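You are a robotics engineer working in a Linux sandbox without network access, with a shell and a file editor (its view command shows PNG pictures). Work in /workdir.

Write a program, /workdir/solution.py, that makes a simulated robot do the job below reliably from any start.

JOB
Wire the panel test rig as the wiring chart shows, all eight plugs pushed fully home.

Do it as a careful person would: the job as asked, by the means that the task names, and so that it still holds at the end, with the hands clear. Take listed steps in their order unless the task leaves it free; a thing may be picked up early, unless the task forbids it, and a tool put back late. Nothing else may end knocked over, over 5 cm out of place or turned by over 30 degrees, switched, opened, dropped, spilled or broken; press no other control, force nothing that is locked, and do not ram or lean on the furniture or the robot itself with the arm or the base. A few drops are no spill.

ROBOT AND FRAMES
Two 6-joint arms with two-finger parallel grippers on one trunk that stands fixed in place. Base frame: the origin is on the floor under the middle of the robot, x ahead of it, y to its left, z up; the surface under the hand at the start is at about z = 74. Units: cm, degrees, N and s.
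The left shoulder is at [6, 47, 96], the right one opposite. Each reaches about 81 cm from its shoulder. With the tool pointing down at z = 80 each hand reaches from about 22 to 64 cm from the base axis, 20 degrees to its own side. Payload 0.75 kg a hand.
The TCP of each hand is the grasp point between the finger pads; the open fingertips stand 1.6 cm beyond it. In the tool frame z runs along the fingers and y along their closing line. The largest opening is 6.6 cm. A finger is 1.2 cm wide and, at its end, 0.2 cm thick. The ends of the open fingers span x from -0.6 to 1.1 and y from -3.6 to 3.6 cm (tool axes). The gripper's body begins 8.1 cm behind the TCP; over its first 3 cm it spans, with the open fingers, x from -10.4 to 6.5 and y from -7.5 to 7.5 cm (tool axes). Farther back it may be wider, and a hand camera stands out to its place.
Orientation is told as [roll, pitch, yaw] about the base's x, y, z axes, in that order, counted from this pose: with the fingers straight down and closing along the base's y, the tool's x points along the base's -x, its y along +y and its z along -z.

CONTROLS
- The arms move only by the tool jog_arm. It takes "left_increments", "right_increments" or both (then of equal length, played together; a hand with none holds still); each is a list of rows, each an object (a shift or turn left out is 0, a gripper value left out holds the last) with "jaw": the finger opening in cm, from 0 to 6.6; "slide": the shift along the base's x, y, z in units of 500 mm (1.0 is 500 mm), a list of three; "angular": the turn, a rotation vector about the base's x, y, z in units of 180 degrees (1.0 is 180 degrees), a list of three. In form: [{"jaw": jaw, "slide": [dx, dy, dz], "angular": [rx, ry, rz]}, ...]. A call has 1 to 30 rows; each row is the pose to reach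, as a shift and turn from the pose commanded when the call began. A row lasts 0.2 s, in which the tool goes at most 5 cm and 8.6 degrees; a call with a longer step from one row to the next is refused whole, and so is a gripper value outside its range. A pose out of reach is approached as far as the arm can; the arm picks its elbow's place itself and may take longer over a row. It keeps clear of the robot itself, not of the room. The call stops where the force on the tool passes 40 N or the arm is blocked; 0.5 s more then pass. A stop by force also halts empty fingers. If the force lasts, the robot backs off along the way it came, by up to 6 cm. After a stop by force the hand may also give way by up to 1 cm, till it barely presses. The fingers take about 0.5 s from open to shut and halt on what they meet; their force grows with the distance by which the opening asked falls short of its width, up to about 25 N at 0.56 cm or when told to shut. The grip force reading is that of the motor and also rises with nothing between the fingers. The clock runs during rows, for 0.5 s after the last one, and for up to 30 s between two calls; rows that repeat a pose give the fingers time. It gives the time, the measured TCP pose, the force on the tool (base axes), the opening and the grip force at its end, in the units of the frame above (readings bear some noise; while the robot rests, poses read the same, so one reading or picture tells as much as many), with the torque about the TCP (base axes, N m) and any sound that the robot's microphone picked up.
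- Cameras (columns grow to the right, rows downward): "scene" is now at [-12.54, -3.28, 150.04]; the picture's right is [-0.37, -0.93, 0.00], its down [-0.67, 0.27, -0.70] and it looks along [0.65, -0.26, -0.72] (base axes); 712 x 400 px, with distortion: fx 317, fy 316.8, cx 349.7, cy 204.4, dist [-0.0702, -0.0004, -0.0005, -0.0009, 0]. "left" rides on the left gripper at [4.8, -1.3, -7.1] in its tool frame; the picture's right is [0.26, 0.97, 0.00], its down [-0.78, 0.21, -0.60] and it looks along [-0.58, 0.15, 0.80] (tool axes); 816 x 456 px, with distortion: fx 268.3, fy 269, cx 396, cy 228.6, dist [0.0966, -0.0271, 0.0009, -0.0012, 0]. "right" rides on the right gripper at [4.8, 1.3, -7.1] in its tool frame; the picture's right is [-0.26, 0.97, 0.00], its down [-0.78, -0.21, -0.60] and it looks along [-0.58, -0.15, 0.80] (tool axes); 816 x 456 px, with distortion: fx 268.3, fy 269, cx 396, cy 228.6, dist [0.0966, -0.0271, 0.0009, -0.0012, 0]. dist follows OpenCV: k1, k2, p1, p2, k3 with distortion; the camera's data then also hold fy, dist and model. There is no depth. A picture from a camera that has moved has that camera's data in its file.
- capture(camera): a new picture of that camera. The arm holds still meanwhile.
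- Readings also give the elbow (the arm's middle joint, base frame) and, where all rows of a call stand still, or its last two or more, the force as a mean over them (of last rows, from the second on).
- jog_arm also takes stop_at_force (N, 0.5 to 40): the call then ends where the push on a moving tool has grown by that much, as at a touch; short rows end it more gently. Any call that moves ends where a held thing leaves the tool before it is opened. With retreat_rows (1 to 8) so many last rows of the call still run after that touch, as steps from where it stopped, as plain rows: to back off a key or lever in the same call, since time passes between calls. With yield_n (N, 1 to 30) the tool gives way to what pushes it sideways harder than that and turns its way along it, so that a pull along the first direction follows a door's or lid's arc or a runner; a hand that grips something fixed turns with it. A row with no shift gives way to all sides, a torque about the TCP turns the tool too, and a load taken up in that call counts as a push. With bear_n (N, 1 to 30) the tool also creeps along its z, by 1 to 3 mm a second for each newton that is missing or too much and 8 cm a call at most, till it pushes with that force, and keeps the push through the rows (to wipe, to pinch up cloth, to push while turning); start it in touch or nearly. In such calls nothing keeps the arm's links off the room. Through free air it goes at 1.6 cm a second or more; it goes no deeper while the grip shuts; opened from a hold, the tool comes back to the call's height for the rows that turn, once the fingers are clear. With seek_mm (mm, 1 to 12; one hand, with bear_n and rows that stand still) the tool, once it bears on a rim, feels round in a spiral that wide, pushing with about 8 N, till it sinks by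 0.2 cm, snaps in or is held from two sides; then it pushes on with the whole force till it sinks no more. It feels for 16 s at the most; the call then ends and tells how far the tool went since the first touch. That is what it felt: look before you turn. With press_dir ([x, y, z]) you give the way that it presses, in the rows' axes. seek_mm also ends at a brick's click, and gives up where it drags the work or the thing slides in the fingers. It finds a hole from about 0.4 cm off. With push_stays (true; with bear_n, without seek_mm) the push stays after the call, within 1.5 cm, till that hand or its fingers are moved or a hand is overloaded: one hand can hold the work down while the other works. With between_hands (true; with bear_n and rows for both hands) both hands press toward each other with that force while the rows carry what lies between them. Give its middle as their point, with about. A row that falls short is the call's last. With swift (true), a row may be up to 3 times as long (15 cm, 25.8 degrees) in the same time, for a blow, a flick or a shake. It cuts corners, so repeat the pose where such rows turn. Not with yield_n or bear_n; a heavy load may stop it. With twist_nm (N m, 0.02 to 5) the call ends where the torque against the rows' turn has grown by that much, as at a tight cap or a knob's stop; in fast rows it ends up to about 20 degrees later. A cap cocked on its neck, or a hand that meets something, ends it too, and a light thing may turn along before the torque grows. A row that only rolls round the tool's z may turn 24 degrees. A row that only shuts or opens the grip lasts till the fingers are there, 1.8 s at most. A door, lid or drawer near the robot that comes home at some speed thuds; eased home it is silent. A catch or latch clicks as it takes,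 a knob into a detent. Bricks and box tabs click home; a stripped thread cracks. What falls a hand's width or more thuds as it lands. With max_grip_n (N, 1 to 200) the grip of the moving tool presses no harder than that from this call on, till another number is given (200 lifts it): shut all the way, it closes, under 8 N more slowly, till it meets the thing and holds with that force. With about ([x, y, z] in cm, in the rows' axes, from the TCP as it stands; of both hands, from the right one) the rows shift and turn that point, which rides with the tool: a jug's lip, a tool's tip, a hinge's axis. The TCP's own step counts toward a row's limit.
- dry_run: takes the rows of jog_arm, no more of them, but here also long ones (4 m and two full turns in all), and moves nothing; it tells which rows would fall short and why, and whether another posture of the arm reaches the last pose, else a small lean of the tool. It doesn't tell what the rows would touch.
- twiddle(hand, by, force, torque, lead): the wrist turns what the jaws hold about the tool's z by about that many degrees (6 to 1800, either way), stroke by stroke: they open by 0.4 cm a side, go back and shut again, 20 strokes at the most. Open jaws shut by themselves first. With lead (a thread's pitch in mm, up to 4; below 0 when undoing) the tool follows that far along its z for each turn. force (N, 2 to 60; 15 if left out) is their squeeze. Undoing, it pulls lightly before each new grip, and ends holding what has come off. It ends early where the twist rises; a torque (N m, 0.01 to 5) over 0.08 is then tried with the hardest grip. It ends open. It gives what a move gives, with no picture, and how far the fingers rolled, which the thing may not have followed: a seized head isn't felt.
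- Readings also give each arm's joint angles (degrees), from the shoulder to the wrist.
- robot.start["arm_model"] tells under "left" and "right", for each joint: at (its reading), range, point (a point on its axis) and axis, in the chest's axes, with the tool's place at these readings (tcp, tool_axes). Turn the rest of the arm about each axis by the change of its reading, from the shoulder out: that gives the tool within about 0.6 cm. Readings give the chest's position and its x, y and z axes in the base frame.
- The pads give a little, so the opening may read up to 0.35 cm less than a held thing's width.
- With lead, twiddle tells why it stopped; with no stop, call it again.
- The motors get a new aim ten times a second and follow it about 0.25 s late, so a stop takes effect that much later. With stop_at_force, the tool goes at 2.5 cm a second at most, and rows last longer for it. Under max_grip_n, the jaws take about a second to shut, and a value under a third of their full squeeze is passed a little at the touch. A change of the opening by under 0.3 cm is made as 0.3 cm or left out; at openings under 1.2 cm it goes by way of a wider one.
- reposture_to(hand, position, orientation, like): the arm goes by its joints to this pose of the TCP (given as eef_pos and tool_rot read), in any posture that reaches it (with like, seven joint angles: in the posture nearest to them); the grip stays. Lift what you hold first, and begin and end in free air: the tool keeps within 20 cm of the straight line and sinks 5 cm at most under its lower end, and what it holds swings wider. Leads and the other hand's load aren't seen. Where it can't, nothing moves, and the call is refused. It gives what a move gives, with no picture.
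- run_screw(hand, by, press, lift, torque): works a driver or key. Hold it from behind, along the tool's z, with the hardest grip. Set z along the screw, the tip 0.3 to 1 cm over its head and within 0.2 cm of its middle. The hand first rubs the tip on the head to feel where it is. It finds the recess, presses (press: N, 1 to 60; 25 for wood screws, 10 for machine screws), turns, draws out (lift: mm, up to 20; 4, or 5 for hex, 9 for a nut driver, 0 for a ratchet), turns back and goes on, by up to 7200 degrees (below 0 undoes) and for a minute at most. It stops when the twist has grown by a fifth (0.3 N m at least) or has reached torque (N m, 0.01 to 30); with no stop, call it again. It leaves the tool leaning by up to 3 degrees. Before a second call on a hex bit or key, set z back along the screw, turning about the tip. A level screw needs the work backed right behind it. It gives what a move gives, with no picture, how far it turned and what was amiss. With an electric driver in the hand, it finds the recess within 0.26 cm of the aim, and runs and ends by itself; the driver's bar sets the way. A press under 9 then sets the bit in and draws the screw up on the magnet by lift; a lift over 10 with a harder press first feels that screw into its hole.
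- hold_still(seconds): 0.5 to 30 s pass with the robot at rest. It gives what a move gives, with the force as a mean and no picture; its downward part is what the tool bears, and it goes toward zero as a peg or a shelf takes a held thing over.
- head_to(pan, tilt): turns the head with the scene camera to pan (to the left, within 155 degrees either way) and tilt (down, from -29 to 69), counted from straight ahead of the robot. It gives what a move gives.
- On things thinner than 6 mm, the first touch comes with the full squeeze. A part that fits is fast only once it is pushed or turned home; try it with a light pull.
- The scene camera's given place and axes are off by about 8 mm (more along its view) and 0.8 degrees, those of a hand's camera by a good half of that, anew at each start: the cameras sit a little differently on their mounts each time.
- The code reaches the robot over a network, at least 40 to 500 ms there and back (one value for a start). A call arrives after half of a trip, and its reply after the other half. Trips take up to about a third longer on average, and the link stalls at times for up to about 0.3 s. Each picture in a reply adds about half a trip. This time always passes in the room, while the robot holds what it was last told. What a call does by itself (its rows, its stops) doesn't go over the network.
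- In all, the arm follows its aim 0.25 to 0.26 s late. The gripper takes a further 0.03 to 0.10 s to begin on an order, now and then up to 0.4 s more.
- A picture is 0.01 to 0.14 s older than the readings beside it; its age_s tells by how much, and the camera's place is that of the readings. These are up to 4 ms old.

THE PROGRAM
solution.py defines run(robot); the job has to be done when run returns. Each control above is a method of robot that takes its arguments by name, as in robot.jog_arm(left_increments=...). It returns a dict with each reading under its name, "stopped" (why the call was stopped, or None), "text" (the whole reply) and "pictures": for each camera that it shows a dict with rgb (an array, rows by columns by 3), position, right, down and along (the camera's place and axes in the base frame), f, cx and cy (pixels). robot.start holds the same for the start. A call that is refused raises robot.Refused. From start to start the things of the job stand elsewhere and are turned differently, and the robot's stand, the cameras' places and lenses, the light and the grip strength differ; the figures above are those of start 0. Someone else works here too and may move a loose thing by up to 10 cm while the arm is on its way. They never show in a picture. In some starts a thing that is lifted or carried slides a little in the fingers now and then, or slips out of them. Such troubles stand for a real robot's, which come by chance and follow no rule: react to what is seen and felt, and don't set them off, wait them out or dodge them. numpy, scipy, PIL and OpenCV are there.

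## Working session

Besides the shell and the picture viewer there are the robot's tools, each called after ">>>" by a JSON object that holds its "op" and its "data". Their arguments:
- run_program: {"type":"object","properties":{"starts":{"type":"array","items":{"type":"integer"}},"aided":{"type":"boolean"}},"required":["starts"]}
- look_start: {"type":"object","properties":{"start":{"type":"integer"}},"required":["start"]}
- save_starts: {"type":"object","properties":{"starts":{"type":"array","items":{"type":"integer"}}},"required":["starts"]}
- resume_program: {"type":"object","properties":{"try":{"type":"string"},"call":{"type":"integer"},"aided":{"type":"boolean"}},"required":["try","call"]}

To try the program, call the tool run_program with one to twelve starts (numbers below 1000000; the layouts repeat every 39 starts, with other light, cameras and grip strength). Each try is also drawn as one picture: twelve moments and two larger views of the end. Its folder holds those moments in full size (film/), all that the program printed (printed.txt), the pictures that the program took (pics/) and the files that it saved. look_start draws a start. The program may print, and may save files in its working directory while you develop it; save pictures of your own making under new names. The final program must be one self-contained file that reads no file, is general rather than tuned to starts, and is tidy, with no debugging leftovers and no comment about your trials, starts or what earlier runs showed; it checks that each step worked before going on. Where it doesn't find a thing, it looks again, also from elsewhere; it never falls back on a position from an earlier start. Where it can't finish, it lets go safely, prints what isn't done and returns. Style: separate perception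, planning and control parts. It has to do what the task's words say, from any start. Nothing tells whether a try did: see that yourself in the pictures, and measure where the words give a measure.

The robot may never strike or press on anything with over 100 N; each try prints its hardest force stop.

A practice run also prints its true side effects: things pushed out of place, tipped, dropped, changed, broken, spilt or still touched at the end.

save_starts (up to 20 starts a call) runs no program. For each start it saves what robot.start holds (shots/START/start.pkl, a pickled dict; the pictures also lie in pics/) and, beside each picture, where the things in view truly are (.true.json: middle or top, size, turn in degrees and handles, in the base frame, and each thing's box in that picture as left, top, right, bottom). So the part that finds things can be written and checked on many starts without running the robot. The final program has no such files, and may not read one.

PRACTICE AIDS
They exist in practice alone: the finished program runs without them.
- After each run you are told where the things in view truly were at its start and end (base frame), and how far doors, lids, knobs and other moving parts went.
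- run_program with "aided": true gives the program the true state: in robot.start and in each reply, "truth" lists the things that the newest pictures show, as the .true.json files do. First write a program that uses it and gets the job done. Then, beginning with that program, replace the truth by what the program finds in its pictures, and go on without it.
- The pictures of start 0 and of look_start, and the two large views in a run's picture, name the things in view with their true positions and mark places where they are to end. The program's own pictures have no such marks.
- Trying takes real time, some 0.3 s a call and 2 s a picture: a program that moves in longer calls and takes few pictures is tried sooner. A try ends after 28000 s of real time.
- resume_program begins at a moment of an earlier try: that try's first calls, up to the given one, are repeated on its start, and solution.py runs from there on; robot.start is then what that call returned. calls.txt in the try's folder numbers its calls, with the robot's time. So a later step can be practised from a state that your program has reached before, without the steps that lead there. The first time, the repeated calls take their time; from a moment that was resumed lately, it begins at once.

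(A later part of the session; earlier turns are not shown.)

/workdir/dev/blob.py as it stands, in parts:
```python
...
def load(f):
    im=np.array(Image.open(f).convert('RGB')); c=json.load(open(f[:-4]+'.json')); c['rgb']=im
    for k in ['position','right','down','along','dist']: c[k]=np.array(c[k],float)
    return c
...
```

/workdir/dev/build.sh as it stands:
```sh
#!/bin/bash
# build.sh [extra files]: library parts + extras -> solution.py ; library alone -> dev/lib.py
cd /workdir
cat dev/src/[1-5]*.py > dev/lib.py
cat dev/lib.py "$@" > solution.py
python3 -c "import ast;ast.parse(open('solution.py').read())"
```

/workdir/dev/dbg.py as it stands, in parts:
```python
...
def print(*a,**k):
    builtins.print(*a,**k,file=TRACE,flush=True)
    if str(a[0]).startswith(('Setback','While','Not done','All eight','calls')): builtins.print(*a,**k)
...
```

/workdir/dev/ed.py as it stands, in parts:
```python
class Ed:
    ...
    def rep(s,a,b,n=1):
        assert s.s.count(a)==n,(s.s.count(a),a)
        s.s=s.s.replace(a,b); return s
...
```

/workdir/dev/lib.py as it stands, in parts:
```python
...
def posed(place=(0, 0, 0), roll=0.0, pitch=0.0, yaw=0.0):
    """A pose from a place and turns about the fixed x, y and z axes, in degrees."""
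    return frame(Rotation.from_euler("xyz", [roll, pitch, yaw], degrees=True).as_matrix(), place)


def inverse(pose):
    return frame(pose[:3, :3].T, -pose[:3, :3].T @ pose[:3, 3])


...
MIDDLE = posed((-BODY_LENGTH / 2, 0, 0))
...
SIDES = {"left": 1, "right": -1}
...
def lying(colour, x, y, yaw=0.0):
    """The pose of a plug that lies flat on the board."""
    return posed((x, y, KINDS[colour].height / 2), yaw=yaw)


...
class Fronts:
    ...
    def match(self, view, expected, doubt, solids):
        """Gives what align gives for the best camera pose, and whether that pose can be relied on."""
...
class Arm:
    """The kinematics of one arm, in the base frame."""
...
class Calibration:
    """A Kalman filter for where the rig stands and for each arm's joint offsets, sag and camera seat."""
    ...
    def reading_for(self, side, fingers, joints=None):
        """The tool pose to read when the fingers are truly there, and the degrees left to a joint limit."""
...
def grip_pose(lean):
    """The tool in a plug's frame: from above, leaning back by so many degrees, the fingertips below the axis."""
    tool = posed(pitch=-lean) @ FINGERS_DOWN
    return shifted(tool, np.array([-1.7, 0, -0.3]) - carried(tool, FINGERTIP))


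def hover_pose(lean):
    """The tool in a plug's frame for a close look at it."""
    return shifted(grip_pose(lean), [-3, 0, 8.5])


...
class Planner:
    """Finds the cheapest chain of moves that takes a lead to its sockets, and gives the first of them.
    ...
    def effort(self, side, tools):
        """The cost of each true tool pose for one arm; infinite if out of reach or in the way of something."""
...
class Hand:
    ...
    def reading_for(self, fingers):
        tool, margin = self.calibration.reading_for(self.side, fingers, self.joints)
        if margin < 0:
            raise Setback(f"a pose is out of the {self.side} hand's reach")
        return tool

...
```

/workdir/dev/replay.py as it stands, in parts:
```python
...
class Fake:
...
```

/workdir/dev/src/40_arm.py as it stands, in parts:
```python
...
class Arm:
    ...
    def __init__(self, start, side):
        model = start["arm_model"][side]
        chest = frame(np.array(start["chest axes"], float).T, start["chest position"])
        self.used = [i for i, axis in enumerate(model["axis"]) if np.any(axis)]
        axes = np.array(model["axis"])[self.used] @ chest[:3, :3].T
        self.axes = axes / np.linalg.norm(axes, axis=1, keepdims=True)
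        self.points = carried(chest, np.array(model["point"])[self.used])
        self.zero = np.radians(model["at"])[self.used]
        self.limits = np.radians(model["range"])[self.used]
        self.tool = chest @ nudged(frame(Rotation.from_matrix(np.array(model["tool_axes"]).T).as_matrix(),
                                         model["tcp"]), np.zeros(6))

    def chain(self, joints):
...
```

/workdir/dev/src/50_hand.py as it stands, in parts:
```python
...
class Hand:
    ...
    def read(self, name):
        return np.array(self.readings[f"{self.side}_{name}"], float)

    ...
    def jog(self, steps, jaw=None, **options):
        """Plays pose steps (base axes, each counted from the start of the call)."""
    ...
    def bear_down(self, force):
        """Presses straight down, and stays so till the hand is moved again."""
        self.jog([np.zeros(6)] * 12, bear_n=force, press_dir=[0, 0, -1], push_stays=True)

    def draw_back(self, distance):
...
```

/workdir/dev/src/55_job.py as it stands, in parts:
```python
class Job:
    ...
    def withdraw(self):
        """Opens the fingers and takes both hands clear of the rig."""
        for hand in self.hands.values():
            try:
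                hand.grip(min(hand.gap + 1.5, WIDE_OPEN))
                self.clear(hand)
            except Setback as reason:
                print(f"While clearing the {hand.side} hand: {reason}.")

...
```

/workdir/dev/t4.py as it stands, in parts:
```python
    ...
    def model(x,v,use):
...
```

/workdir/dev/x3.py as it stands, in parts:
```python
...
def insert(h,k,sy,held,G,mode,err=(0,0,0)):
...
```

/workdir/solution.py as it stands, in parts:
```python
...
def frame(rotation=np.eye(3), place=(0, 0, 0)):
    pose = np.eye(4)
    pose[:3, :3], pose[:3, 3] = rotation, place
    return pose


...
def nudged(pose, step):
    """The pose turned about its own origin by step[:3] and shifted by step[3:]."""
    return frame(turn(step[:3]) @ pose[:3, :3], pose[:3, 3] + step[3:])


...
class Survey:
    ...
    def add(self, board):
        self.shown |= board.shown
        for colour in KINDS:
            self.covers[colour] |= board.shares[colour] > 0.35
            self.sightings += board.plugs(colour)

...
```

```bash
cd /workdir; dev/brief.sh 023
```

```text
== 023_start63
 rR(-7,4,-0)![ok 7st 22N 0.02*] wR(-6,-5,1)![ok 8st 26N 0.05*] bL(-6,23,-0)>(-13,9) bL(-6,32,14)>(-8,18) bR(-12,9,-38)>(-5,-3) bR(-6,18,24)>(-5,2) bR(-5,-4,-10)!
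  Setback: the blue plug has slid in the fingers.
 bR(-5,-3,1)![ok 5st 16N -0.06*] bR(-5,2,34)![ok 6st 18N 0.01*] rL(-6,13,-10)![ok 7st 20N 0.03*] yR(-7,-23,-1)>(-10,-9) yR(-7,-32,-20)>(-8,-21) yR(-10,-9,31)>(-8,6) yR(-7,-21,-35)>(-8,1) yR(-8,5,14)![ok 6st 19N -0.01*] yR(-7,1,-26)![ok 7st 19N 0.03*] wR(-6,-14,2)![ok 6st 22N 0.02*]
  All eight plugs are home.
  calls 380 MB 180 pics 81 cpu 56 time 665.5

== 023_start64
 rR(-6,4,0)![ok 5st 18N 0.03*] wR(-6,-5,-0)![ok 6st 19N -0.06*] bL(-6,22,-1)>(-15,10)
     #75 ['stopped in row 7 (left hand): the held thing left the tool; the commanded pose is now the measured one']
  Setback: stopped in row 7 (left hand): the held thing left the tool; the commanded pose is now the measured one.
 bR/30(-6,23,-0)>(-13,9) bL(-7,32,20)>(-8,18) bR(-12,9,-34)>(-5,-3) bR(-7,18,21)>(-5,3) bR(-5,-3,-18)![ok 5st 20N 0.02*] bR(-5,3,39)!<held -9deg 0.03 0.08>[ok 6st 19N 0.01*] rL(-6,14,-2)![ok 6st 20N 0.09*] yR(-6,-23,-1)>(-10,-9) yR(-7,-32,-21)>(-15,-18) yR(-10,-10,3)>(-15,9) yR(-15,-19,-38)![ok 7st 21N -0.00*] yR(-15,10,42)![ok 6st 19N -0.02*] wR(-6,-14,2)![ok 6st 21N -0.06*]
  All eight plugs are home.
  calls 355 MB 181 pics 77 cpu 51 time 692.0

== 023_start65
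 rR(-6,5,0)![ok 6st 23N 0.00*] wR(-6,-4,-0)![ok 6st 20N 0.01*] bL(-6,22,-1)>(-13,9) bL(-6,32,11)>(-8,18) bR(-13,9,-38)>(-5,-2) bR/30(-6,18,13)>(-5,3) bR(-5,-2,-8)![ok 6st 18N 0.04*] bR(-5,3,38)![ok 7st 23N 0.04*] rL(-6,14,-4)![ok 7st 22N 0.05*] yR(-7,-23,-2)>(-10,-9) yR(-7,-32,-22)>(-15,-18) yR(-10,-10,6)>(-15,9) yR(-15,-19,-36)![ok 6st 19N -0.02*] yR(-15,10,41)![ok 5st 20N -0.01*] wR(-6,-14,3)![ok 7st 21N 0.49*]
  All eight plugs are home.
  calls 344 MB 178 pics 74 cpu 46 time 560.3

== 023_start67
 rR(-6,4,-1)![ok 6st 18N 0.01*] wR(-6,-4,1)![ok 7st 23N -0.02*] bL(-6,22,0)>(-13,9) bL(-6,32,16)>(-15,19) bR(-13,10,-14)>(-5,-2) bL/30(-14,20,43)>(-8,3) bR(-5,-2,0)![ok 6st 18N 0.03*] bR(-7,3,44)![ok 7st 24N 0.01*] rL(-6,14,-5)![ok 7st 22N 0.12*] yR(-7,-23,-1)>(-10,-9) yR(-7,-32,-22)>(-15,-18) yR(-10,-10,4)>(-15,9) yR(-15,-18,-37)![ok 7st 23N 0.02*] yL(-15,10,43)![ok 9st 30N 0.71]<insp -0.55 q1.00>{B}[ok 8st 24N 0.04*] wR(-6,-14,3)!{B}[ok 6st 22N 0.01*]
  All eight plugs are home.
  calls 380 MB 176 pics 78 cpu 50 time 671.4

== 023_start68
 rL(-6,5,0)![ok 6st 21N -0.02*] wR(-6,-4,0)![ok 6st 19N -0.03*] bL(-6,22,-1)>(-13,9) bL(-6,32,12)>(-8,18) bL(-12,9,-38)>(-15,-2) bL(-7,17,5)>(-5,3) bR(-15,-2,-36)![ok 7st 24N 0.03*] bR/30(-5,3,38)![ok 7st 23N 0.07*] rL(-6,13,-8)![ok 6st 19N -0.01*] yR(-7,-22,0)>(-10,-9) yR(-7,-32,-20)>(-15,-19) yR(-10,-9,10)>(-15,6) yR(-15,-19,-30)>(-10,2) yL(-15,6,31)![ok 7st 23N 0.01*] yL(-9,1,-35)![ok 7st 24N 0.03*] wR(-6,-14,4)![ok 6st 21N -0.03*]
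  All eight plugs are home.
  calls 358 MB 179 pics 77 cpu 57 time 679.9

== 023_start69
 rR(-6,5,0)![ok 6st 22N -0.01*] wR(-6,-5,0)![ok 6st 22N 0.02*] bL/30(-6,23,1)>(-15,10) bL(-6,32,7)>(-10,18) bR(-15,10,-43)>(-5,-3) bR/30(-8,19,24)>(-5,3) bR(-5,-3,-13)![ok 7st 31N 0.06*] bR(-5,3,38)![MISS 5st 6N -0.89][ok 6st 24N 0.02*] rR/30(-6,13,-5)>(-15,22) rL(-15,22,52)![ok 8st 25N 0.26*] yR(-7,-23,-1)>(-10,-9) yR(-7,-32,-22)>(-15,-18) yR(-10,-10,4)>(-15,9) yR(-15,-18,-37)!{B}[ok 7st 22N 0.01*] yR(-15,10,42)![ok 6st 26N -0.00*] wR(-6,-14,2)!{B}[ok 6st 22N 0.02*]
  All eight plugs are home.
  calls 382 MB 177 pics 78 cpu 52 time 642.0

== 023_start71
 rR(-6,5,0)![ok 5st 18N -0.01*] wR(-6,-4,0)![ok 5st 17N -0.05*] bL(-6,22,-0)>(-13,9) bL(-6,32,12)>(-10,18) bR(-13,10,-30)>(-5,-2) bR/30(-9,19,22)>(-5,3) bR(-5,-2,-11)![ok 6st 21N 0.05*] bR(-4,3,38)![ok 6st 23N 0.06*] rL(-6,13,-5)![ok 8st 22N 0.57*] yR(-7,-23,-1)>(-10,-9) yR(-6,-32,-21)>(-15,-18) yR(-10,-10,7)>(-15,9) yR(-15,-18,-37)!{B}[ok 6st 19N 0.04*] yL(-15,10,42)!
     #285 ['stopped in row 5 (right hand): the force on the tool passed its limit at 41 N (the readings are from after the stop); the commanded pose is now the measured one']
{B}[ok 6st 18N 0.01*] wR(-6,-13,4)!{B}[ok 6st 21N 0.02*]
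  All eight plugs are home.
  calls 358 MB 178 pics 74 cpu 51 time 739.8

== 023_start72
 rR(-7,4,1)![ok 5st 20N 0.01*] wR(-6,-5,-1)![ok 6st 22N -0.01*] bR(-6,23,-0)>(-13,9) bL/30(-7,31,10)>(-10,18) bR(-13,9,-34)>(-13,-10) bR(-9,18,28)![ok 6st 22N 0.05*] bR(-13,-10,-36)![ok 6st 20N 0.06*] rR(-6,14,2)![ok 5st 20N 0.05*] yR(-7,-23,-1)>(-8,-10) yR(-6,-32,-24)>(-15,-18) yR(-8,-10,0)>(-15,9) yR(-15,-19,-39)![MISS 9st 37N -0.31][ok 6st 22N 0.03*] yR(-15,11,41)![ok 7st 26N 0.03*] wR(-6,-14,3)![ok 5st 19N 0.02*]
  All eight plugs are home.
  calls 344 MB 180 pics 72 cpu 46 time 582.0
```

```bash
cd /workdir && grep -n -B6 -A12 "#285" runs/023_start71/trace.txt | cut -c1-230; grep -h " brace" runs/02[1-3]*/trace.txt runs/021*/printed.txt; python3 - <<'E'
import pickle
L=pickle.load(open('runs/023_start71/log.pkl','rb'))
for i in range(283,287):
    n,k,o=L[i]; print(i,n,{a:b for a,b in k.items() if 'incre' not in a},o['time'],o['right_eef_pos'],o['right_force'],o['stopped'])
print(L[285][2]['text'])
L=pickle.load(open('runs/023_start69/log.pkl','rb'))
for i,(n,k,o) in enumerate(L):
    if 'bear_n' in k: print(i,L[i-1][2]['time'],o['time'],o['left_eef_pos'],L[i-1][2]['left_eef_pos'],L[i-1][2]['left_force'],o['left_force'])
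E
```

```text
145-   #275 pic59 r like 0.854 ink 4.5 [ 0.02 -0.08  0.01  0.02  0.    0.  ] 
146-#275 t=550 pic59 survey y(-14.8,10.4,40,q0.9) w(-6.4,-13.5,3,q1.0) y(-14.8,10.5,42,q1.0) w(-6.4,-13.6,2,q1.0)
147-MOVE yellow left lean 20 (-14.83 10.49 0.60 | 0.2 0.0 42.4) -> (0.00 17.50 3.20 | 0.0 0.0 0.0) end 0
148-   #277 pic60 l like 0.961 ink 6.6 [ 0.08 -0.03 -0.   -0.09 -0.02 -0.04] 
149-   hover (-14.83 10.51 0.60 | 0.4 0.1 41.2) q1.00 TRUE (-15.69 9.67 0.60|41 90) (-1.18 3.87 3.20|0 90)
150-   #281 took gap 1.08 held [ 0.    0.03  0.   -0.08  0.    0.11]
151:   #285 ['stopped in row 5 (right hand): the force on the tool passed its limit at 41 N (the readings are from after the stop); the commanded pose is now the measured one']
152:   #285 brace (-9.17 -21.43 0.01 | -179.7 9.8 179.8) [-2.  -0.6  0.6]
153-   #287 pic61 l like 0.995 ink 2.9 [ 0.03 -0.16  0.03 -0.04 -0.01 -0.02] 
154-   heldfit q1.00
155-   held change [ 0.05 -1.08  0.01  0.01 -0.    0.01] plug (-2.95 17.46 3.47 | 0.1 -1.2 0.2) TRUE (-4.16 17.48 3.40|1 90) (-1.18 3.87 3.20|0 90)
156-   creep (-1.77 17.44 3.16)   creep (-1.52 17.46 3.26)   creep (-1.25 17.50 3.21)   before press (-1.25 17.50 3.21 | 0.0 0.1 0.0) F 6
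157-   #298 press True -1.08/4 -0.99/9 -0.68/11 -0.51/16 -0.43/15 0.02/18* 0.01/-0 (0.01 17.50 3.22 | -0.1 -0.4 0.2) 1.08
158-   unbrace (-9.16 -21.33 0.02 | -179.7 9.8 179.9) [-0.1  0.   1. ]
159-   #304 pic62 l like 0.991 ink 8.3 [ 0.05  0.14  0.03  0.01 -0.01  0.06] 
160-   inspect yellow (0.02 17.51 3.20 | 3.2 -0.0 0.6) q1.00 TRUE (-1.26 17.48 3.20|1 90) (-1.18 3.87 3.20|0 90)
161-   #306 pic63 l like 0.930 ink 3.4 [-0.04 -0.07 -0.03  0.01  0.03  0.02] 
162-   #307 pic64 r like 0.874 ink 4.7 [ 0.01  0.03 -0.01 -0.01  0.01 -0.  ] 
163-#307 t=617 pic64 survey w(-6.4,-13.5,4,q1.0) w(-6.4,-13.5,2,q1.0)
164-MOVE white right lean 20 (-6.39 -13.49 0.60 | 0.1 0.1 3.5) -> (0.00 -25.00 3.20 | 0.0 0.0 0.0) end 1
   #240 brace (-9.08 32.26 0.04 | 179.3 10.1 179.9) [-9.8  8.5 22.1]
   #300 brace (-8.90 22.08 0.10 | -179.7 10.4 179.9) [-8.6  9.1 22.2]
   #305 brace (-11.50 -9.97 0.08 | 179.7 10.5 -179.5) [-10.6  -8.8  23.9]
   #339 brace (-8.57 13.61 0.14 | -179.4 11.1 179.8) [-9.3 11.4 22.6]
   #281 brace (-8.66 31.80 0.14 | -179.7 10.5 179.8) [-11.6   7.9  22.1]
   #341 brace (-8.43 22.59 0.13 | -179.3 11.5 -179.9) [-9.6  9.3 21.4]
   #253 brace (-8.94 32.08 0.06 | -179.8 10.1 180.0) [-11.4   7.5  25.3]
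   #285 brace (-9.17 -21.43 0.01 | -179.7 9.8 179.8) [-2.  -0.6  0.6]
   #317 brace (-8.62 13.72 0.13 | -179.7 11.1 -179.6) [-6.4  9.5 22.2]
   #209 brace (-8.80 5.22 0.11 | 179.5 10.7 -179.8) [-7.3 -8.8 22.6]
   #322 brace (-8.73 31.94 0.07 | -179.6 10.7 179.9) [-7.1  7.9 24.1]
   #355 brace (-8.48 13.42 0.11 | -178.8 11.3 179.9) [-5.2 10.2 23.2]
   #305 brace (-10.96 -9.91 0.03 | 179.4 11.1 179.4) [-6.2 -7.4 23.4]
   #338 brace (-8.59 13.75 0.21 | -179.6 10.4 -179.9) [-9.2  9.1 23.2]
283 jog_arm {} 574.9 [37.81, -31.76, 79.47] [1.1, 1.6, 2.3] None
284 jog_arm {} 577.2 [37.63, -32.2, 77.03] [-3.0, -1.2, 2.7] None
285 jog_arm {'bear_n': 22.0, 'press_dir': [0, 0, -1], 'push_stays': True} 579.0 [37.88, -32.32, 76.78] [-2.0, -0.6, 0.6] stopped in row 5 (right hand): the force on the tool passed its limit at 41 N (the readings are from after the stop); the commanded pose is now the measured one
286 jog_arm {} 580.9 [37.87, -32.32, 76.78] [-1.6, -1.5, 0.9] None
time: 579.0
left_eef_pos: [42.14, 6.9, 79.28]
left_tool_rot: [0.4, -17.9, -1.4]
left_force: [1.9, -1.6, -0.7]
left_mean force: [0.28, 0.1, 1.73]
left_moment: [0.03, 0.06, -0.04]
left_finger_gap: 1.08
left_grip_force: 32.8
left_joint angles: [53.2, 42.4, 0.0, 79.5, -19.0, 48.7, 63.2]
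left_elbow: [20.8, 27.3, 114.09]
right_eef_pos: [37.88, -32.32, 76.78]
right_tool_rot: [-1.5, -10.3, 2.3]
right_force: [-2.0, -0.6, 0.6]
right_mean force: [-8.14, -3.11, 15.68]
right_moment: [0.06, -0.04, 0.02]
right_finger_gap: 0.0
right_grip_force: 0.0
right_joint angles: [28.0, 20.8, 0.0, 127.4, -14.4, 23.8, 38.5]
right_elbow: [20.28, -39.4, 121.9]
right joints allow a turn about the tool's z of: [130.0, -210.0]
chest position: [-0.01, 0.01, 96.0]
chest axes: [[1.0, 0.0, 0.0], [0.0, 1.0, 0.0], [0.0, 0.0, 1.0]]
head pan, tilt: [-14.8, 49.3]
stops so far: 1, the hardest at 41 N
stopped in row 5 (right hand): the force on the tool passed its limit at 41 N (the readings are from after the stop); the commanded pose is now the measured one
281 460.7 463.6 [48.49, 15.43, 76.62] [47.88, 15.86, 76.63] [-6.9, 4.1, 2.9] [-11.6, 7.9, 22.1]
341 557.8 560.8 [48.47, 6.29, 76.59] [47.81, 6.97, 76.56] [-7.3, 7.7, 4.0] [-9.6, 9.3, 21.4]
```

```bash
cd /workdir && grep -n -B9 -A6 "Setback" runs/023_start63/trace.txt | cut -c1-230; echo; grep -n -B8 -A6 "press False" runs/023_start72/trace.txt | cut -c1-250;  echo; grep -B8 -A4 "0.71/" runs/023_start67/trace.txt | tail -14| cut -c1-250
```

```text
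65-   #123 pic29 l like 0.951 ink 3.0 [0.03 0.02 0.   0.01 0.01 0.01] 
66-   #124 pic30 r like 0.936 ink 9.0 [ 0.07 -0.    0.03 -0.01  0.01  0.01] 
67-#124 t=215 pic30 survey r(-6.3,13.3,-9,q1.0) b(-4.8,1.5,-14,q0.8) b(-5.0,-3.6,-10,q1.0) r(-6.3,13.7,-4,q0.9) y(-6.5,-31.5,-1,q1.0) y(-6.5,-22.6,-1,q1.0) b(-4.9,1.8,-12,q1.0) b(-5.0,-3.4,-10,q1.0) w(-6.4,-13.5,1,q0.9)
68-MOVE blue right lean 20 (-4.99 -3.63 0.60 | 0.2 0.1 -10.1) -> (0.00 -18.00 3.20 | 0.0 0.0 0.0) end 1
69-   #126 pic31 r like 0.992 ink 5.7 [ 0.07 -0.05 -0.01  0.   -0.03 -0.02] 
70-   hover (-5.08 -3.46 0.60 | 0.1 0.1 -10.2) q1.00 TRUE (-6.35 2.00 0.60|-15 90) (-6.55 -3.20 0.60|-10 90)
71-   #130 took gap 2.49 held [ 0.    0.49  0.   -0.32  0.   -0.11]
72-   #133 pic32 r like 0.992 ink 3.0 [ 0.11  0.06 -0.05  0.03  0.    0.02] 
73-   heldfit q1.00
74:Setback: the blue plug has slid in the fingers.
75-   #144 pic33 l like 0.961 ink 3.0 [-0.01  0.03  0.01 -0.   -0.    0.02] 
76-   #145 pic34 r like 0.935 ink 8.7 [-0.05 -0.01  0.11 -0.01 -0.01  0.01] 
77-#145 t=253 pic34 survey r(-6.3,13.3,-10,q1.0) b(-4.7,1.7,0,q1.0) b(-5.0,-3.5,1,q1.0) r(-6.3,13.7,-3,q1.0) y(-6.5,-31.5,-0,q1.0) y(-6.5,-22.5,-0,q1.0) b(-5.0,-3.3,-2,q0.9) b(-4.8,1.9,1,q0.9) w(-6.4,-13.5,2,q0.7)
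78-MOVE blue right lean 20 (-4.98 -3.45 0.60 | 0.3 0.1 0.9) -> (0.00 -18.00 3.20 | 0.0 0.0 0.0) end 1
79-   #147 pic35 r like 0.991 ink 6.0 [ 0.05  0.09 -0.11  0.04 -0.01 -0.01] 
80-   hover (-5.03 -3.30 0.59 | 0.2 0.3 -1.1) q1.00 TRUE (-6.25 1.90 0.60|0 90) (-6.55 -3.30 0.60|-1 89)

124-MOVE yellow right lean 20 (-14.98 -18.58 0.60 | -0.0 0.0 -39.0) -> (0.00 3.80 3.20 | 0.0 0.0 0.0) end 1
125-   #229 pic52 r like 0.986 ink 4.8 [-0.06 -0.01  0.05  0.02  0.02 -0.02] 
126-   hover (-15.01 -18.63 0.60 | -0.4 0.1 -39.2) q0.94 TRUE (-16.25 7.90 0.60|30 90) (-15.85 -18.00 0.60|-39 90)
127-   #233 took gap 1.09 held [ 0.    0.22  0.   -0.13  0.    0.04]
128-   #236 pic53 r like 0.985 ink 4.3 [ 0.   -0.07 -0.02  0.03 -0.02  0.04] 
129-   heldfit q1.00
130-   held change [ 0.04 -0.31 -0.12  0.09  0.   -0.12] plug (-2.91 3.98 2.81 | -0.2 -0.2 0.3) TRUE (-16.25 8.00 0.60|29 90) (-4.15 4.00 2.80|0 89)
131-   creep (-1.75 3.74 3.17)   creep (-1.50 3.85 3.23)   creep (-1.25 3.81 3.17)   before press (-1.25 3.81 3.17 | -0.3 -0.1 0.2) F 5
132:   #250 press False -1.09/3 -1.02/9 -0.90/10 -0.62/15 -0.51/19 -0.47/24 -0.43/28 -0.37/27 -0.31/37 -0.31/6 (-0.31 3.84 3.18 | -0.2 -0.2 0.4) 1.09
133-   #253 pic54 r like 0.985 ink 5.2 [-0.02  0.06 -0.05 -0.04  0.01 -0.  ] 
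134-   heldfit q1.00
135-   held change [ 0.03 -0.47 -0.08 -0.05 -0.    0.03] plug (-3.02 4.16 4.19 | 0.6 -1.5 0.2) TRUE (-15.65 9.70 0.60|43 90) (-4.25 4.10 4.20|0 90)
136-   creep (-1.73 3.77 3.22)   creep (-1.56 3.79 3.22)   creep (-1.27 3.91 3.19)   before press (-1.27 3.91 3.19 | 0.0 0.0 -0.1) F 6
137-   #264 press True -1.06/4 -0.90/6 -0.63/9 -0.47/17 -0.41/22 0.03/17* 0.03/2 (0.03 3.84 3.23 | -0.1 -0.4 0.1) 1.09
138-   #268 pic55 r like 0.973 ink 13.3 [-0.    0.08  0.06  0.   -0.02  0.02] 

MOVE yellow left lean 20 (-14.63 10.36 0.60 | 0.1 0.0 42.7) -> (0.00 17.50 3.20 | 0.0 0.0 0.0) end 0
   #274 pic60 l like 0.967 ink 6.0 [ 0.01  0.04  0.09 -0.03  0.07 -0.02] 
   hover (-14.61 10.28 0.60 | -0.0 0.1 41.1) q0.98 TRUE (-15.42 9.59 0.60|41 90) (-1.11 3.74 3.20|-1 90)
   #278 took gap 1.08 held [ 0.    0.13  0.   -0.02  0.    0.12]
   #281 pic61 l like 0.994 ink 2.4 [-0.18  0.05 -0.16 -0.05 -0.05 -0.02] 
   heldfit q1.00
   held change [ 0.02 -0.29  0.05  0.02 -0.   -0.03] plug (-3.32 17.69 2.76 | 0.5 0.4 -0.1) TRUE (-4.36 17.58 2.80|0 89) (-1.11 3.74 3.20|-1 90)
   creep (-1.68 17.40 3.22)   creep (-1.57 17.54 3.16)   creep (-1.30 17.45 3.10)   before press (-1.30 17.45 3.10 | 0.2 0.2 -0.1) F 8
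   #295 press True -1.28/8 -1.26/8 -1.25/10 -0.96/9 -0.66/15 -0.56/23 -0.50/30 -0.19/27 0.67/24 0.71/-6 (0.71 17.59 3.43 | -0.4 -1.3 -0.2) 1.08
   #299 pic62 l like 0.990 ink 7.9 [ 0.06  0.    1.26 -1.16 -0.37  0.03] 
   inspect yellow (-0.55 17.50 3.15 | 0.2 0.0 0.2) q1.00 TRUE (-1.86 17.60 3.10|0 92) (-1.14 3.91 3.20|0 90)
   #301 pic63 l like 0.879 ink 4.6 [ 0.19 -0.02  0.02  0.02  0.05 -0.01] 
   #302 pic64 r like 0.913 ink 6.3 [ 0.07 -0.02  0.03  0.03  0.02 -0.  ] 
```

```bash
cd /workdir && cat > dev/t32.py <<'E'
import glob,re,os,collections,numpy as np,sys
T=collections.defaultdict(list)
for d in sorted(glob.glob('runs/02[1-9]_*')+glob.glob('runs/03*')+glob.glob('runs/017*')):
    f=d+'/trace.txt' if os.path.exists(d+'/trace.txt') else d+'/printed.txt'
    for l in open(f):
        if l.startswith('MOVE'):
            g=re.match(r'MOVE (\w+) (\w)\w* lean (\d+) .* -> \((\S+) (\S+) \S+ \| (\S+) ',l)
            if g: key=(g[1],float(g[5]),g[2])
        elif ' press ' in l and '#' in l:
            t=re.findall(r'(-?\d+\.\d+)/(-?\d+)(\*?)',l)
            s=[i for i,a in enumerate(t) if a[2]]
            pk=max(int(a[1]) for a in t)
            T[key].append(f"{pk}" + ('' if s else '?' if 'True' in l else 'X')+('s' if float(t[-1][0])>.2 else ''))
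for k in sorted(T): print(k,' '.join(T[k]))
E
python3 dev/t32.py
```

```text
('blue', -18.0, 'r') 21 22 21 22 30 19 22 20 19 23 21 21 18 20 16 19 24 16 20 18 18 24 31 21 20
('blue', -1.8, 'r') 19 21 21 24 24 20 24 20 20 24 26 22 19 10X 22 21 25 18 19 23 24 23 6X 24 23 22
('red', 9.0, 'l') 24 21
('red', 9.0, 'r') 23 19 21 27 21 18 20 20 20 20 23 20 18 23 20 21 22 18 23 18 22 18 20
('red', 27.5, 'l') 23 19 18 24 23?s 23 21 23 18 23 19 24s 20 21 19 20 20 22 22 19 25s 22s
('red', 27.5, 'r') 22 20 20
('white', -25.0, 'r') 22 19?s 26 22 20 17 16 17 22 19 21 17 19 16X 19 23 24 22 21 21s 22 21 22 21 19
('white', -7.2, 'r') 33X 23 14X 18 16 31X 20 16 24 19 17 14 23 19 21 24 19 16X 20 16 20 26 19 20 23 19 22 17 22
('yellow', 3.8, 'l') 24
('yellow', 3.8, 'r') 34X 26 23 24 31 28 21 20 20 18 24 22 32 24 21 20 32 19 21 19 23 22 19 37X 22
('yellow', 17.5, 'l') 28?s 16 21 30?s 24 23 18
('yellow', 17.5, 'r') 23 24X 23 25 36X 23 26 17 21 23 23 19 23 18 19 20 19 19 20 26 26
```

```bash
cd /workdir && cat > dev/t33.py <<'E'
from replay import *
for run in ('runs/021_start61','runs/023_start65','runs/022_start62'):
    R=Fake(run); rig=[t for t in R.start['truth'] if 'rig' in t['name']][0]
    rig=posed((*rig['centre'][:2],75),yaw=rig['yaw']+90)@posed((8.95,0,0))
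    c=Calibration({s:Arm(R.start,s) for s in SIDES},rig); P=Planner(c)
    print(run,rig[:3,3])
    for y in (-25,3.8,27.5):
      for x in (-1.0,-1.5,-2,-2.5,-3,-4):
        row=[]
        for yaw in range(-180,180,20):
            p=lying('red',x-1.4,y,yaw)@inverse(MIDDLE)
            ok=[l for s in SIDES for l in P.LEANS if P.effort(s,(p@grip_pose(l))[None])[0]<np.inf and all(c.reading_for(s,p@t)[1]>3 for t in (grip_pose(l),hover_pose(l)))]
            row.append(str(len(ok)) if ok else '.')
        print(y,x,' '.join(row))
E
python3 dev/t33.py; grep -h -B3 "left the tool" runs/0*/trace.txt runs/01*/printed.txt | grep -v Setback | cut -c1-150 | tail -40
```

```text
runs/021_start61 [ 41.75 -12.5   75.  ]
-25 -1.0 . . . . . . 1 2 2 2 2 2 1 . . . . .
-25 -1.5 . . . . . . 2 2 2 2 2 2 2 . . . . .
-25 -2 1 . . . . . 2 2 2 3 2 2 2 . . . . .
-25 -2.5 1 . . . . . 2 2 3 3 3 2 2 . . . . .
-25 -3 1 . . . . . 3 3 3 3 3 3 3 . . . . .
-25 -4 1 . 1 . 1 1 3 3 3 3 3 3 3 1 1 . 1 1
3.8 -1.0 . . . . . . 2 4 3 2 2 2 1 . . . . .
3.8 -1.5 . . . . . . 4 4 3 2 2 2 2 . . . . .
3.8 -2 1 . . . . . 4 4 3 3 2 2 2 . . . . .
3.8 -2.5 1 . . . . . 4 4 4 3 3 2 2 . . . . .
3.8 -3 1 . . . . . 5 5 5 3 3 3 3 . . . . .
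3.8 -4 1 . . . 1 1 5 5 5 3 3 3 3 1 1 . 1 1
27.5 -1.0 . . . . . . 1 2 2 2 2 2 1 . . . . .
27.5 -1.5 . . . . . . 2 2 2 2 2 2 2 . . . . .
27.5 -2 1 . . . . . 2 2 2 3 2 2 2 . . . . .
27.5 -2.5 1 . . . . . 2 2 3 3 3 2 2 . . . . .
27.5 -3 1 . . . . . 3 3 3 3 3 3 3 . . . . .
27.5 -4 1 1 1 . 1 1 3 3 3 3 3 3 4 1 1 . . .
runs/023_start65 [ 46.75 -12.5   75.  ]
-25 -1.0 . . . . . . 1 2 2 2 2 2 1 . . . . .
-25 -1.5 . . . . . . 2 2 2 2 2 2 2 . . . . .
-25 -2 1 . . . . . 2 2 2 3 2 2 2 . . . . .
-25 -2.5 1 . . . . . 2 2 3 3 3 2 2 . . . . .
-25 -3 1 . . . . . 3 3 3 3 3 3 3 . . . . .
-25 -4 1 . 1 . 1 1 3 3 3 3 3 3 3 1 1 . 1 1
3.8 -1.0 . . . . . . 2 3 2 2 2 2 1 . . . . .
3.8 -1.5 . . . . . . 3 3 2 2 2 2 2 . . . . .
3.8 -2 1 . . . . . 3 3 2 3 2 2 2 . . . . .
3.8 -2.5 1 . . . . . 3 3 4 3 3 2 2 . . . . .
3.8 -3 1 . . . . . 4 4 4 3 3 3 3 . . . . .
3.8 -4 1 . . . 1 1 5 4 4 3 3 3 3 1 1 . 1 1
27.5 -1.0 . . . . . . 1 2 2 2 2 2 1 . . . . .
27.5 -1.5 . . . . . . 2 2 2 2 2 2 2 . . . . .
27.5 -2 1 . . . . . 2 2 2 3 2 2 2 . . . . .
27.5 -2.5 1 . . . . . 2 2 3 3 3 2 2 . . . . .
27.5 -3 1 . . . . . 3 3 3 3 3 3 3 . . . . .
27.5 -4 1 1 1 . 1 1 3 3 3 3 3 3 3 1 1 . . .
runs/022_start62 [ 57.94 -20.69  75.  ]
-25 -1.0 . . . . . . 1 2 2 2 2 2 1 . . . . .
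-25 -1.5 . . . . . . 2 2 2 2 2 2 2 . . . . .
-25 -2 . . . . . . 2 2 2 3 2 2 2 . . . . .
-25 -2.5 . . . . . . 2 2 3 3 3 2 2 . . . . .
-25 -3 . . . . . . 3 3 3 3 3 3 3 . . . . .
-25 -4 . 1 1 . 1 1 3 3 3 3 3 3 3 1 1 . 1 1
3.8 -1.0 . . . . . . . 2 2 2 2 2 1 . . . . .
3.8 -1.5 . . . . . . 2 2 2 2 2 2 2 . . . . .
3.8 -2 . . . . . . 2 2 2 3 2 2 2 . . . . .
3.8 -2.5 . . . . . . 2 2 3 3 3 2 2 . . . . .
3.8 -3 . . . . . . 3 3 3 3 3 3 3 . . . . .
3.8 -4 . . 1 . 1 1 3 3 3 3 3 3 3 1 1 . 1 1
27.5 -1.0 . . . . . . 1 2 2 2 . . . . . . . .
27.5 -1.5 . . . . . . 2 2 2 2 1 . . . . . . .
27.5 -2 . . . . . . 2 2 2 2 1 . . . . . . .
27.5 -2.5 . . . . . . 2 2 2 2 1 . . . . . . .
27.5 -3 . . . . . . 2 2 2 2 1 . . . . . . .
27.5 -4 . . . . . . 2 2 2 2 2 . . . . . . .
   #70 pic19 l like 0.991 ink 5.8 [-0.09 -0.14 -0.08  0.03 -0.   -0.02] 
   hover (-6.50 22.51 0.60 | 0.1 0.0 0.3) q1.00 TRUE (-7.95 31.50 0.60|0 90) (-7.95 22.50 0.60|0 90)
   #74 took gap 2.52 held [ 0.    0.8   0.   -0.35  0.   -0.22]
   #75 ['stopped in row 7 (left hand): the held thing left the tool; the commanded pose is now the measured one']
--
   #96 pic25 r like 0.936 ink 11.9 [-0.1   0.08  0.05  0.07 -0.04 -0.07] 
   hover (-14.70 18.64 0.59 | 0.1 0.3 -19.7) q1.00 TRUE (-13.65 24.30 0.60|-25 90) (-15.95 19.20 0.60|-20 90)
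   #100 took gap 2.48 held [ 0.    0.12  0.   -0.1   0.   -0.05]
   #101 ['stopped in row 8 (right hand): the held thing left the tool; the commanded pose is now the measured one']
--
   #136 pic34 r like 0.983 ink 5.0 [-0.21 -0.    0.   -0.04 -0.06 -0.  ] 
   hover (-13.61 23.31 0.59 | -0.0 0.2 45.5) q1.00 TRUE (-14.55 22.30 0.60|45 90) (-8.85 -1.90 0.60|-27 90)
   #140 took gap 2.48 held [ 0.    0.19  0.   -0.17  0.   -0.13]
   #141 ['stopped in row 8 (right hand): the held thing left the tool; the commanded pose is now the measured one']
--
   #100 pic23 r like 0.986 ink 10.3 [-0.15 -0.02 -0.01  0.04 -0.   -0.04] 
   hover (-6.69 22.77 0.59 | 0.1 0.3 10.0) q1.00 TRUE (-13.55 28.20 0.60|8 90) (-8.15 22.50 0.60|10 90)
   #104 took gap 2.49 held [ 0.    0.36  0.   -0.11  0.   -0.1 ]
   #105 ['stopped in row 8 (right hand): the held thing left the tool; the commanded pose is now the measured one']
```

```bash
cd /workdir && cat dev/ed.py && python3 - <<'E'
import sys; sys.path.insert(0,'dev')
from ed import Ed
with Ed('dev/src/50_hand.py') as e:
    e.rep('''        """Presses straight down, and stays so till the hand is moved again."""
        self.jog([np.zeros(6)] * 12, bear_n=force, press_dir=[0, 0, -1], push_stays=True)
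''','''        """Presses straight down, lightly at first, and stays so till the hand is moved again."""
        for push in (force / 4, force, force):
            stopped = self.jog([np.zeros(6)] * 9, bear_n=push, press_dir=[0, 0, -1], push_stays=True)["stopped"]
            if push == force and not stopped:
                break
''')
with Ed('dev/src/55_job.py') as e:
    e.rep('''            except Setback as reason:
                print(f"Setback: {reason}.")''','''            except (Setback, np.linalg.LinAlgError) as reason:
                print(f"Setback: {reason}.")''')
with Ed('dev/src/40_arm.py') as e:
    e.rep('''        self.tool = chest @ nudged(frame(Rotation.from_matrix(np.array(model["tool_axes"]).T).as_matrix(),
                                         model["tcp"]), np.zeros(6))
''','''        self.tool = chest @ frame(Rotation.from_matrix(np.array(model["tool_axes"]).T).as_matrix(), model["tcp"])
''')
E
dev/build.sh; awk 'length>120{print FILENAME": "FNR": "length}' solution.py; python3 -m pyflakes solution.py 2>&1 | head; python3 - <<'E'
import re,ast
s=open('/workdir/solution.py').read()
names=set()
for n in ast.walk(ast.parse(s)):
    if isinstance(n,(ast.FunctionDef,ast.ClassDef)): names.add(n.name)
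    elif isinstance(n,ast.Name) and isinstance(n.ctx,ast.Store): names.add(n.id)
    elif isinstance(n,ast.Attribute) and isinstance(n.ctx,ast.Store): names.add(n.attr)
    elif isinstance(n,ast.arg): names.add(n.arg)
print([n for n in names if len(re.findall(r'\b'+n+r'\b',s))<2])
E
dev/build.sh dev/dbg.py
```

```text
class Ed:
    def __init__(s,p): s.p='/workdir/dev/'+p; s.s=open(s.p).read()
    def rep(s,a,b,n=1):
        assert s.s.count(a)==n,(s.s.count(a),a)
        s.s=s.s.replace(a,b); return s
    def cut(s,a,b,new):
        i=s.s.index(a); j=s.s.index(b,i) if b else len(s.s); s.s=s.s[:i]+new+s.s[j:]; return s
    def __enter__(s): return s
    def __exit__(s,t,*a):
        if t is None: open(s.p,'w').write(s.s)
solution.py: 619: 122
python3.13: No module named pyflakes
['run']Traceback (most recent call last):
  File "<stdin>", line 3, in <module>
  File "/workdir/dev/ed.py", line 2, in __init__
    def __init__(s,p): s.p='/workdir/dev/'+p; s.s=open(s.p).read()
                                                  ~~~~^^^^^
FileNotFoundError: [Errno 2] No such file or directory: '/workdir/dev/dev/src/50_hand.py'
```

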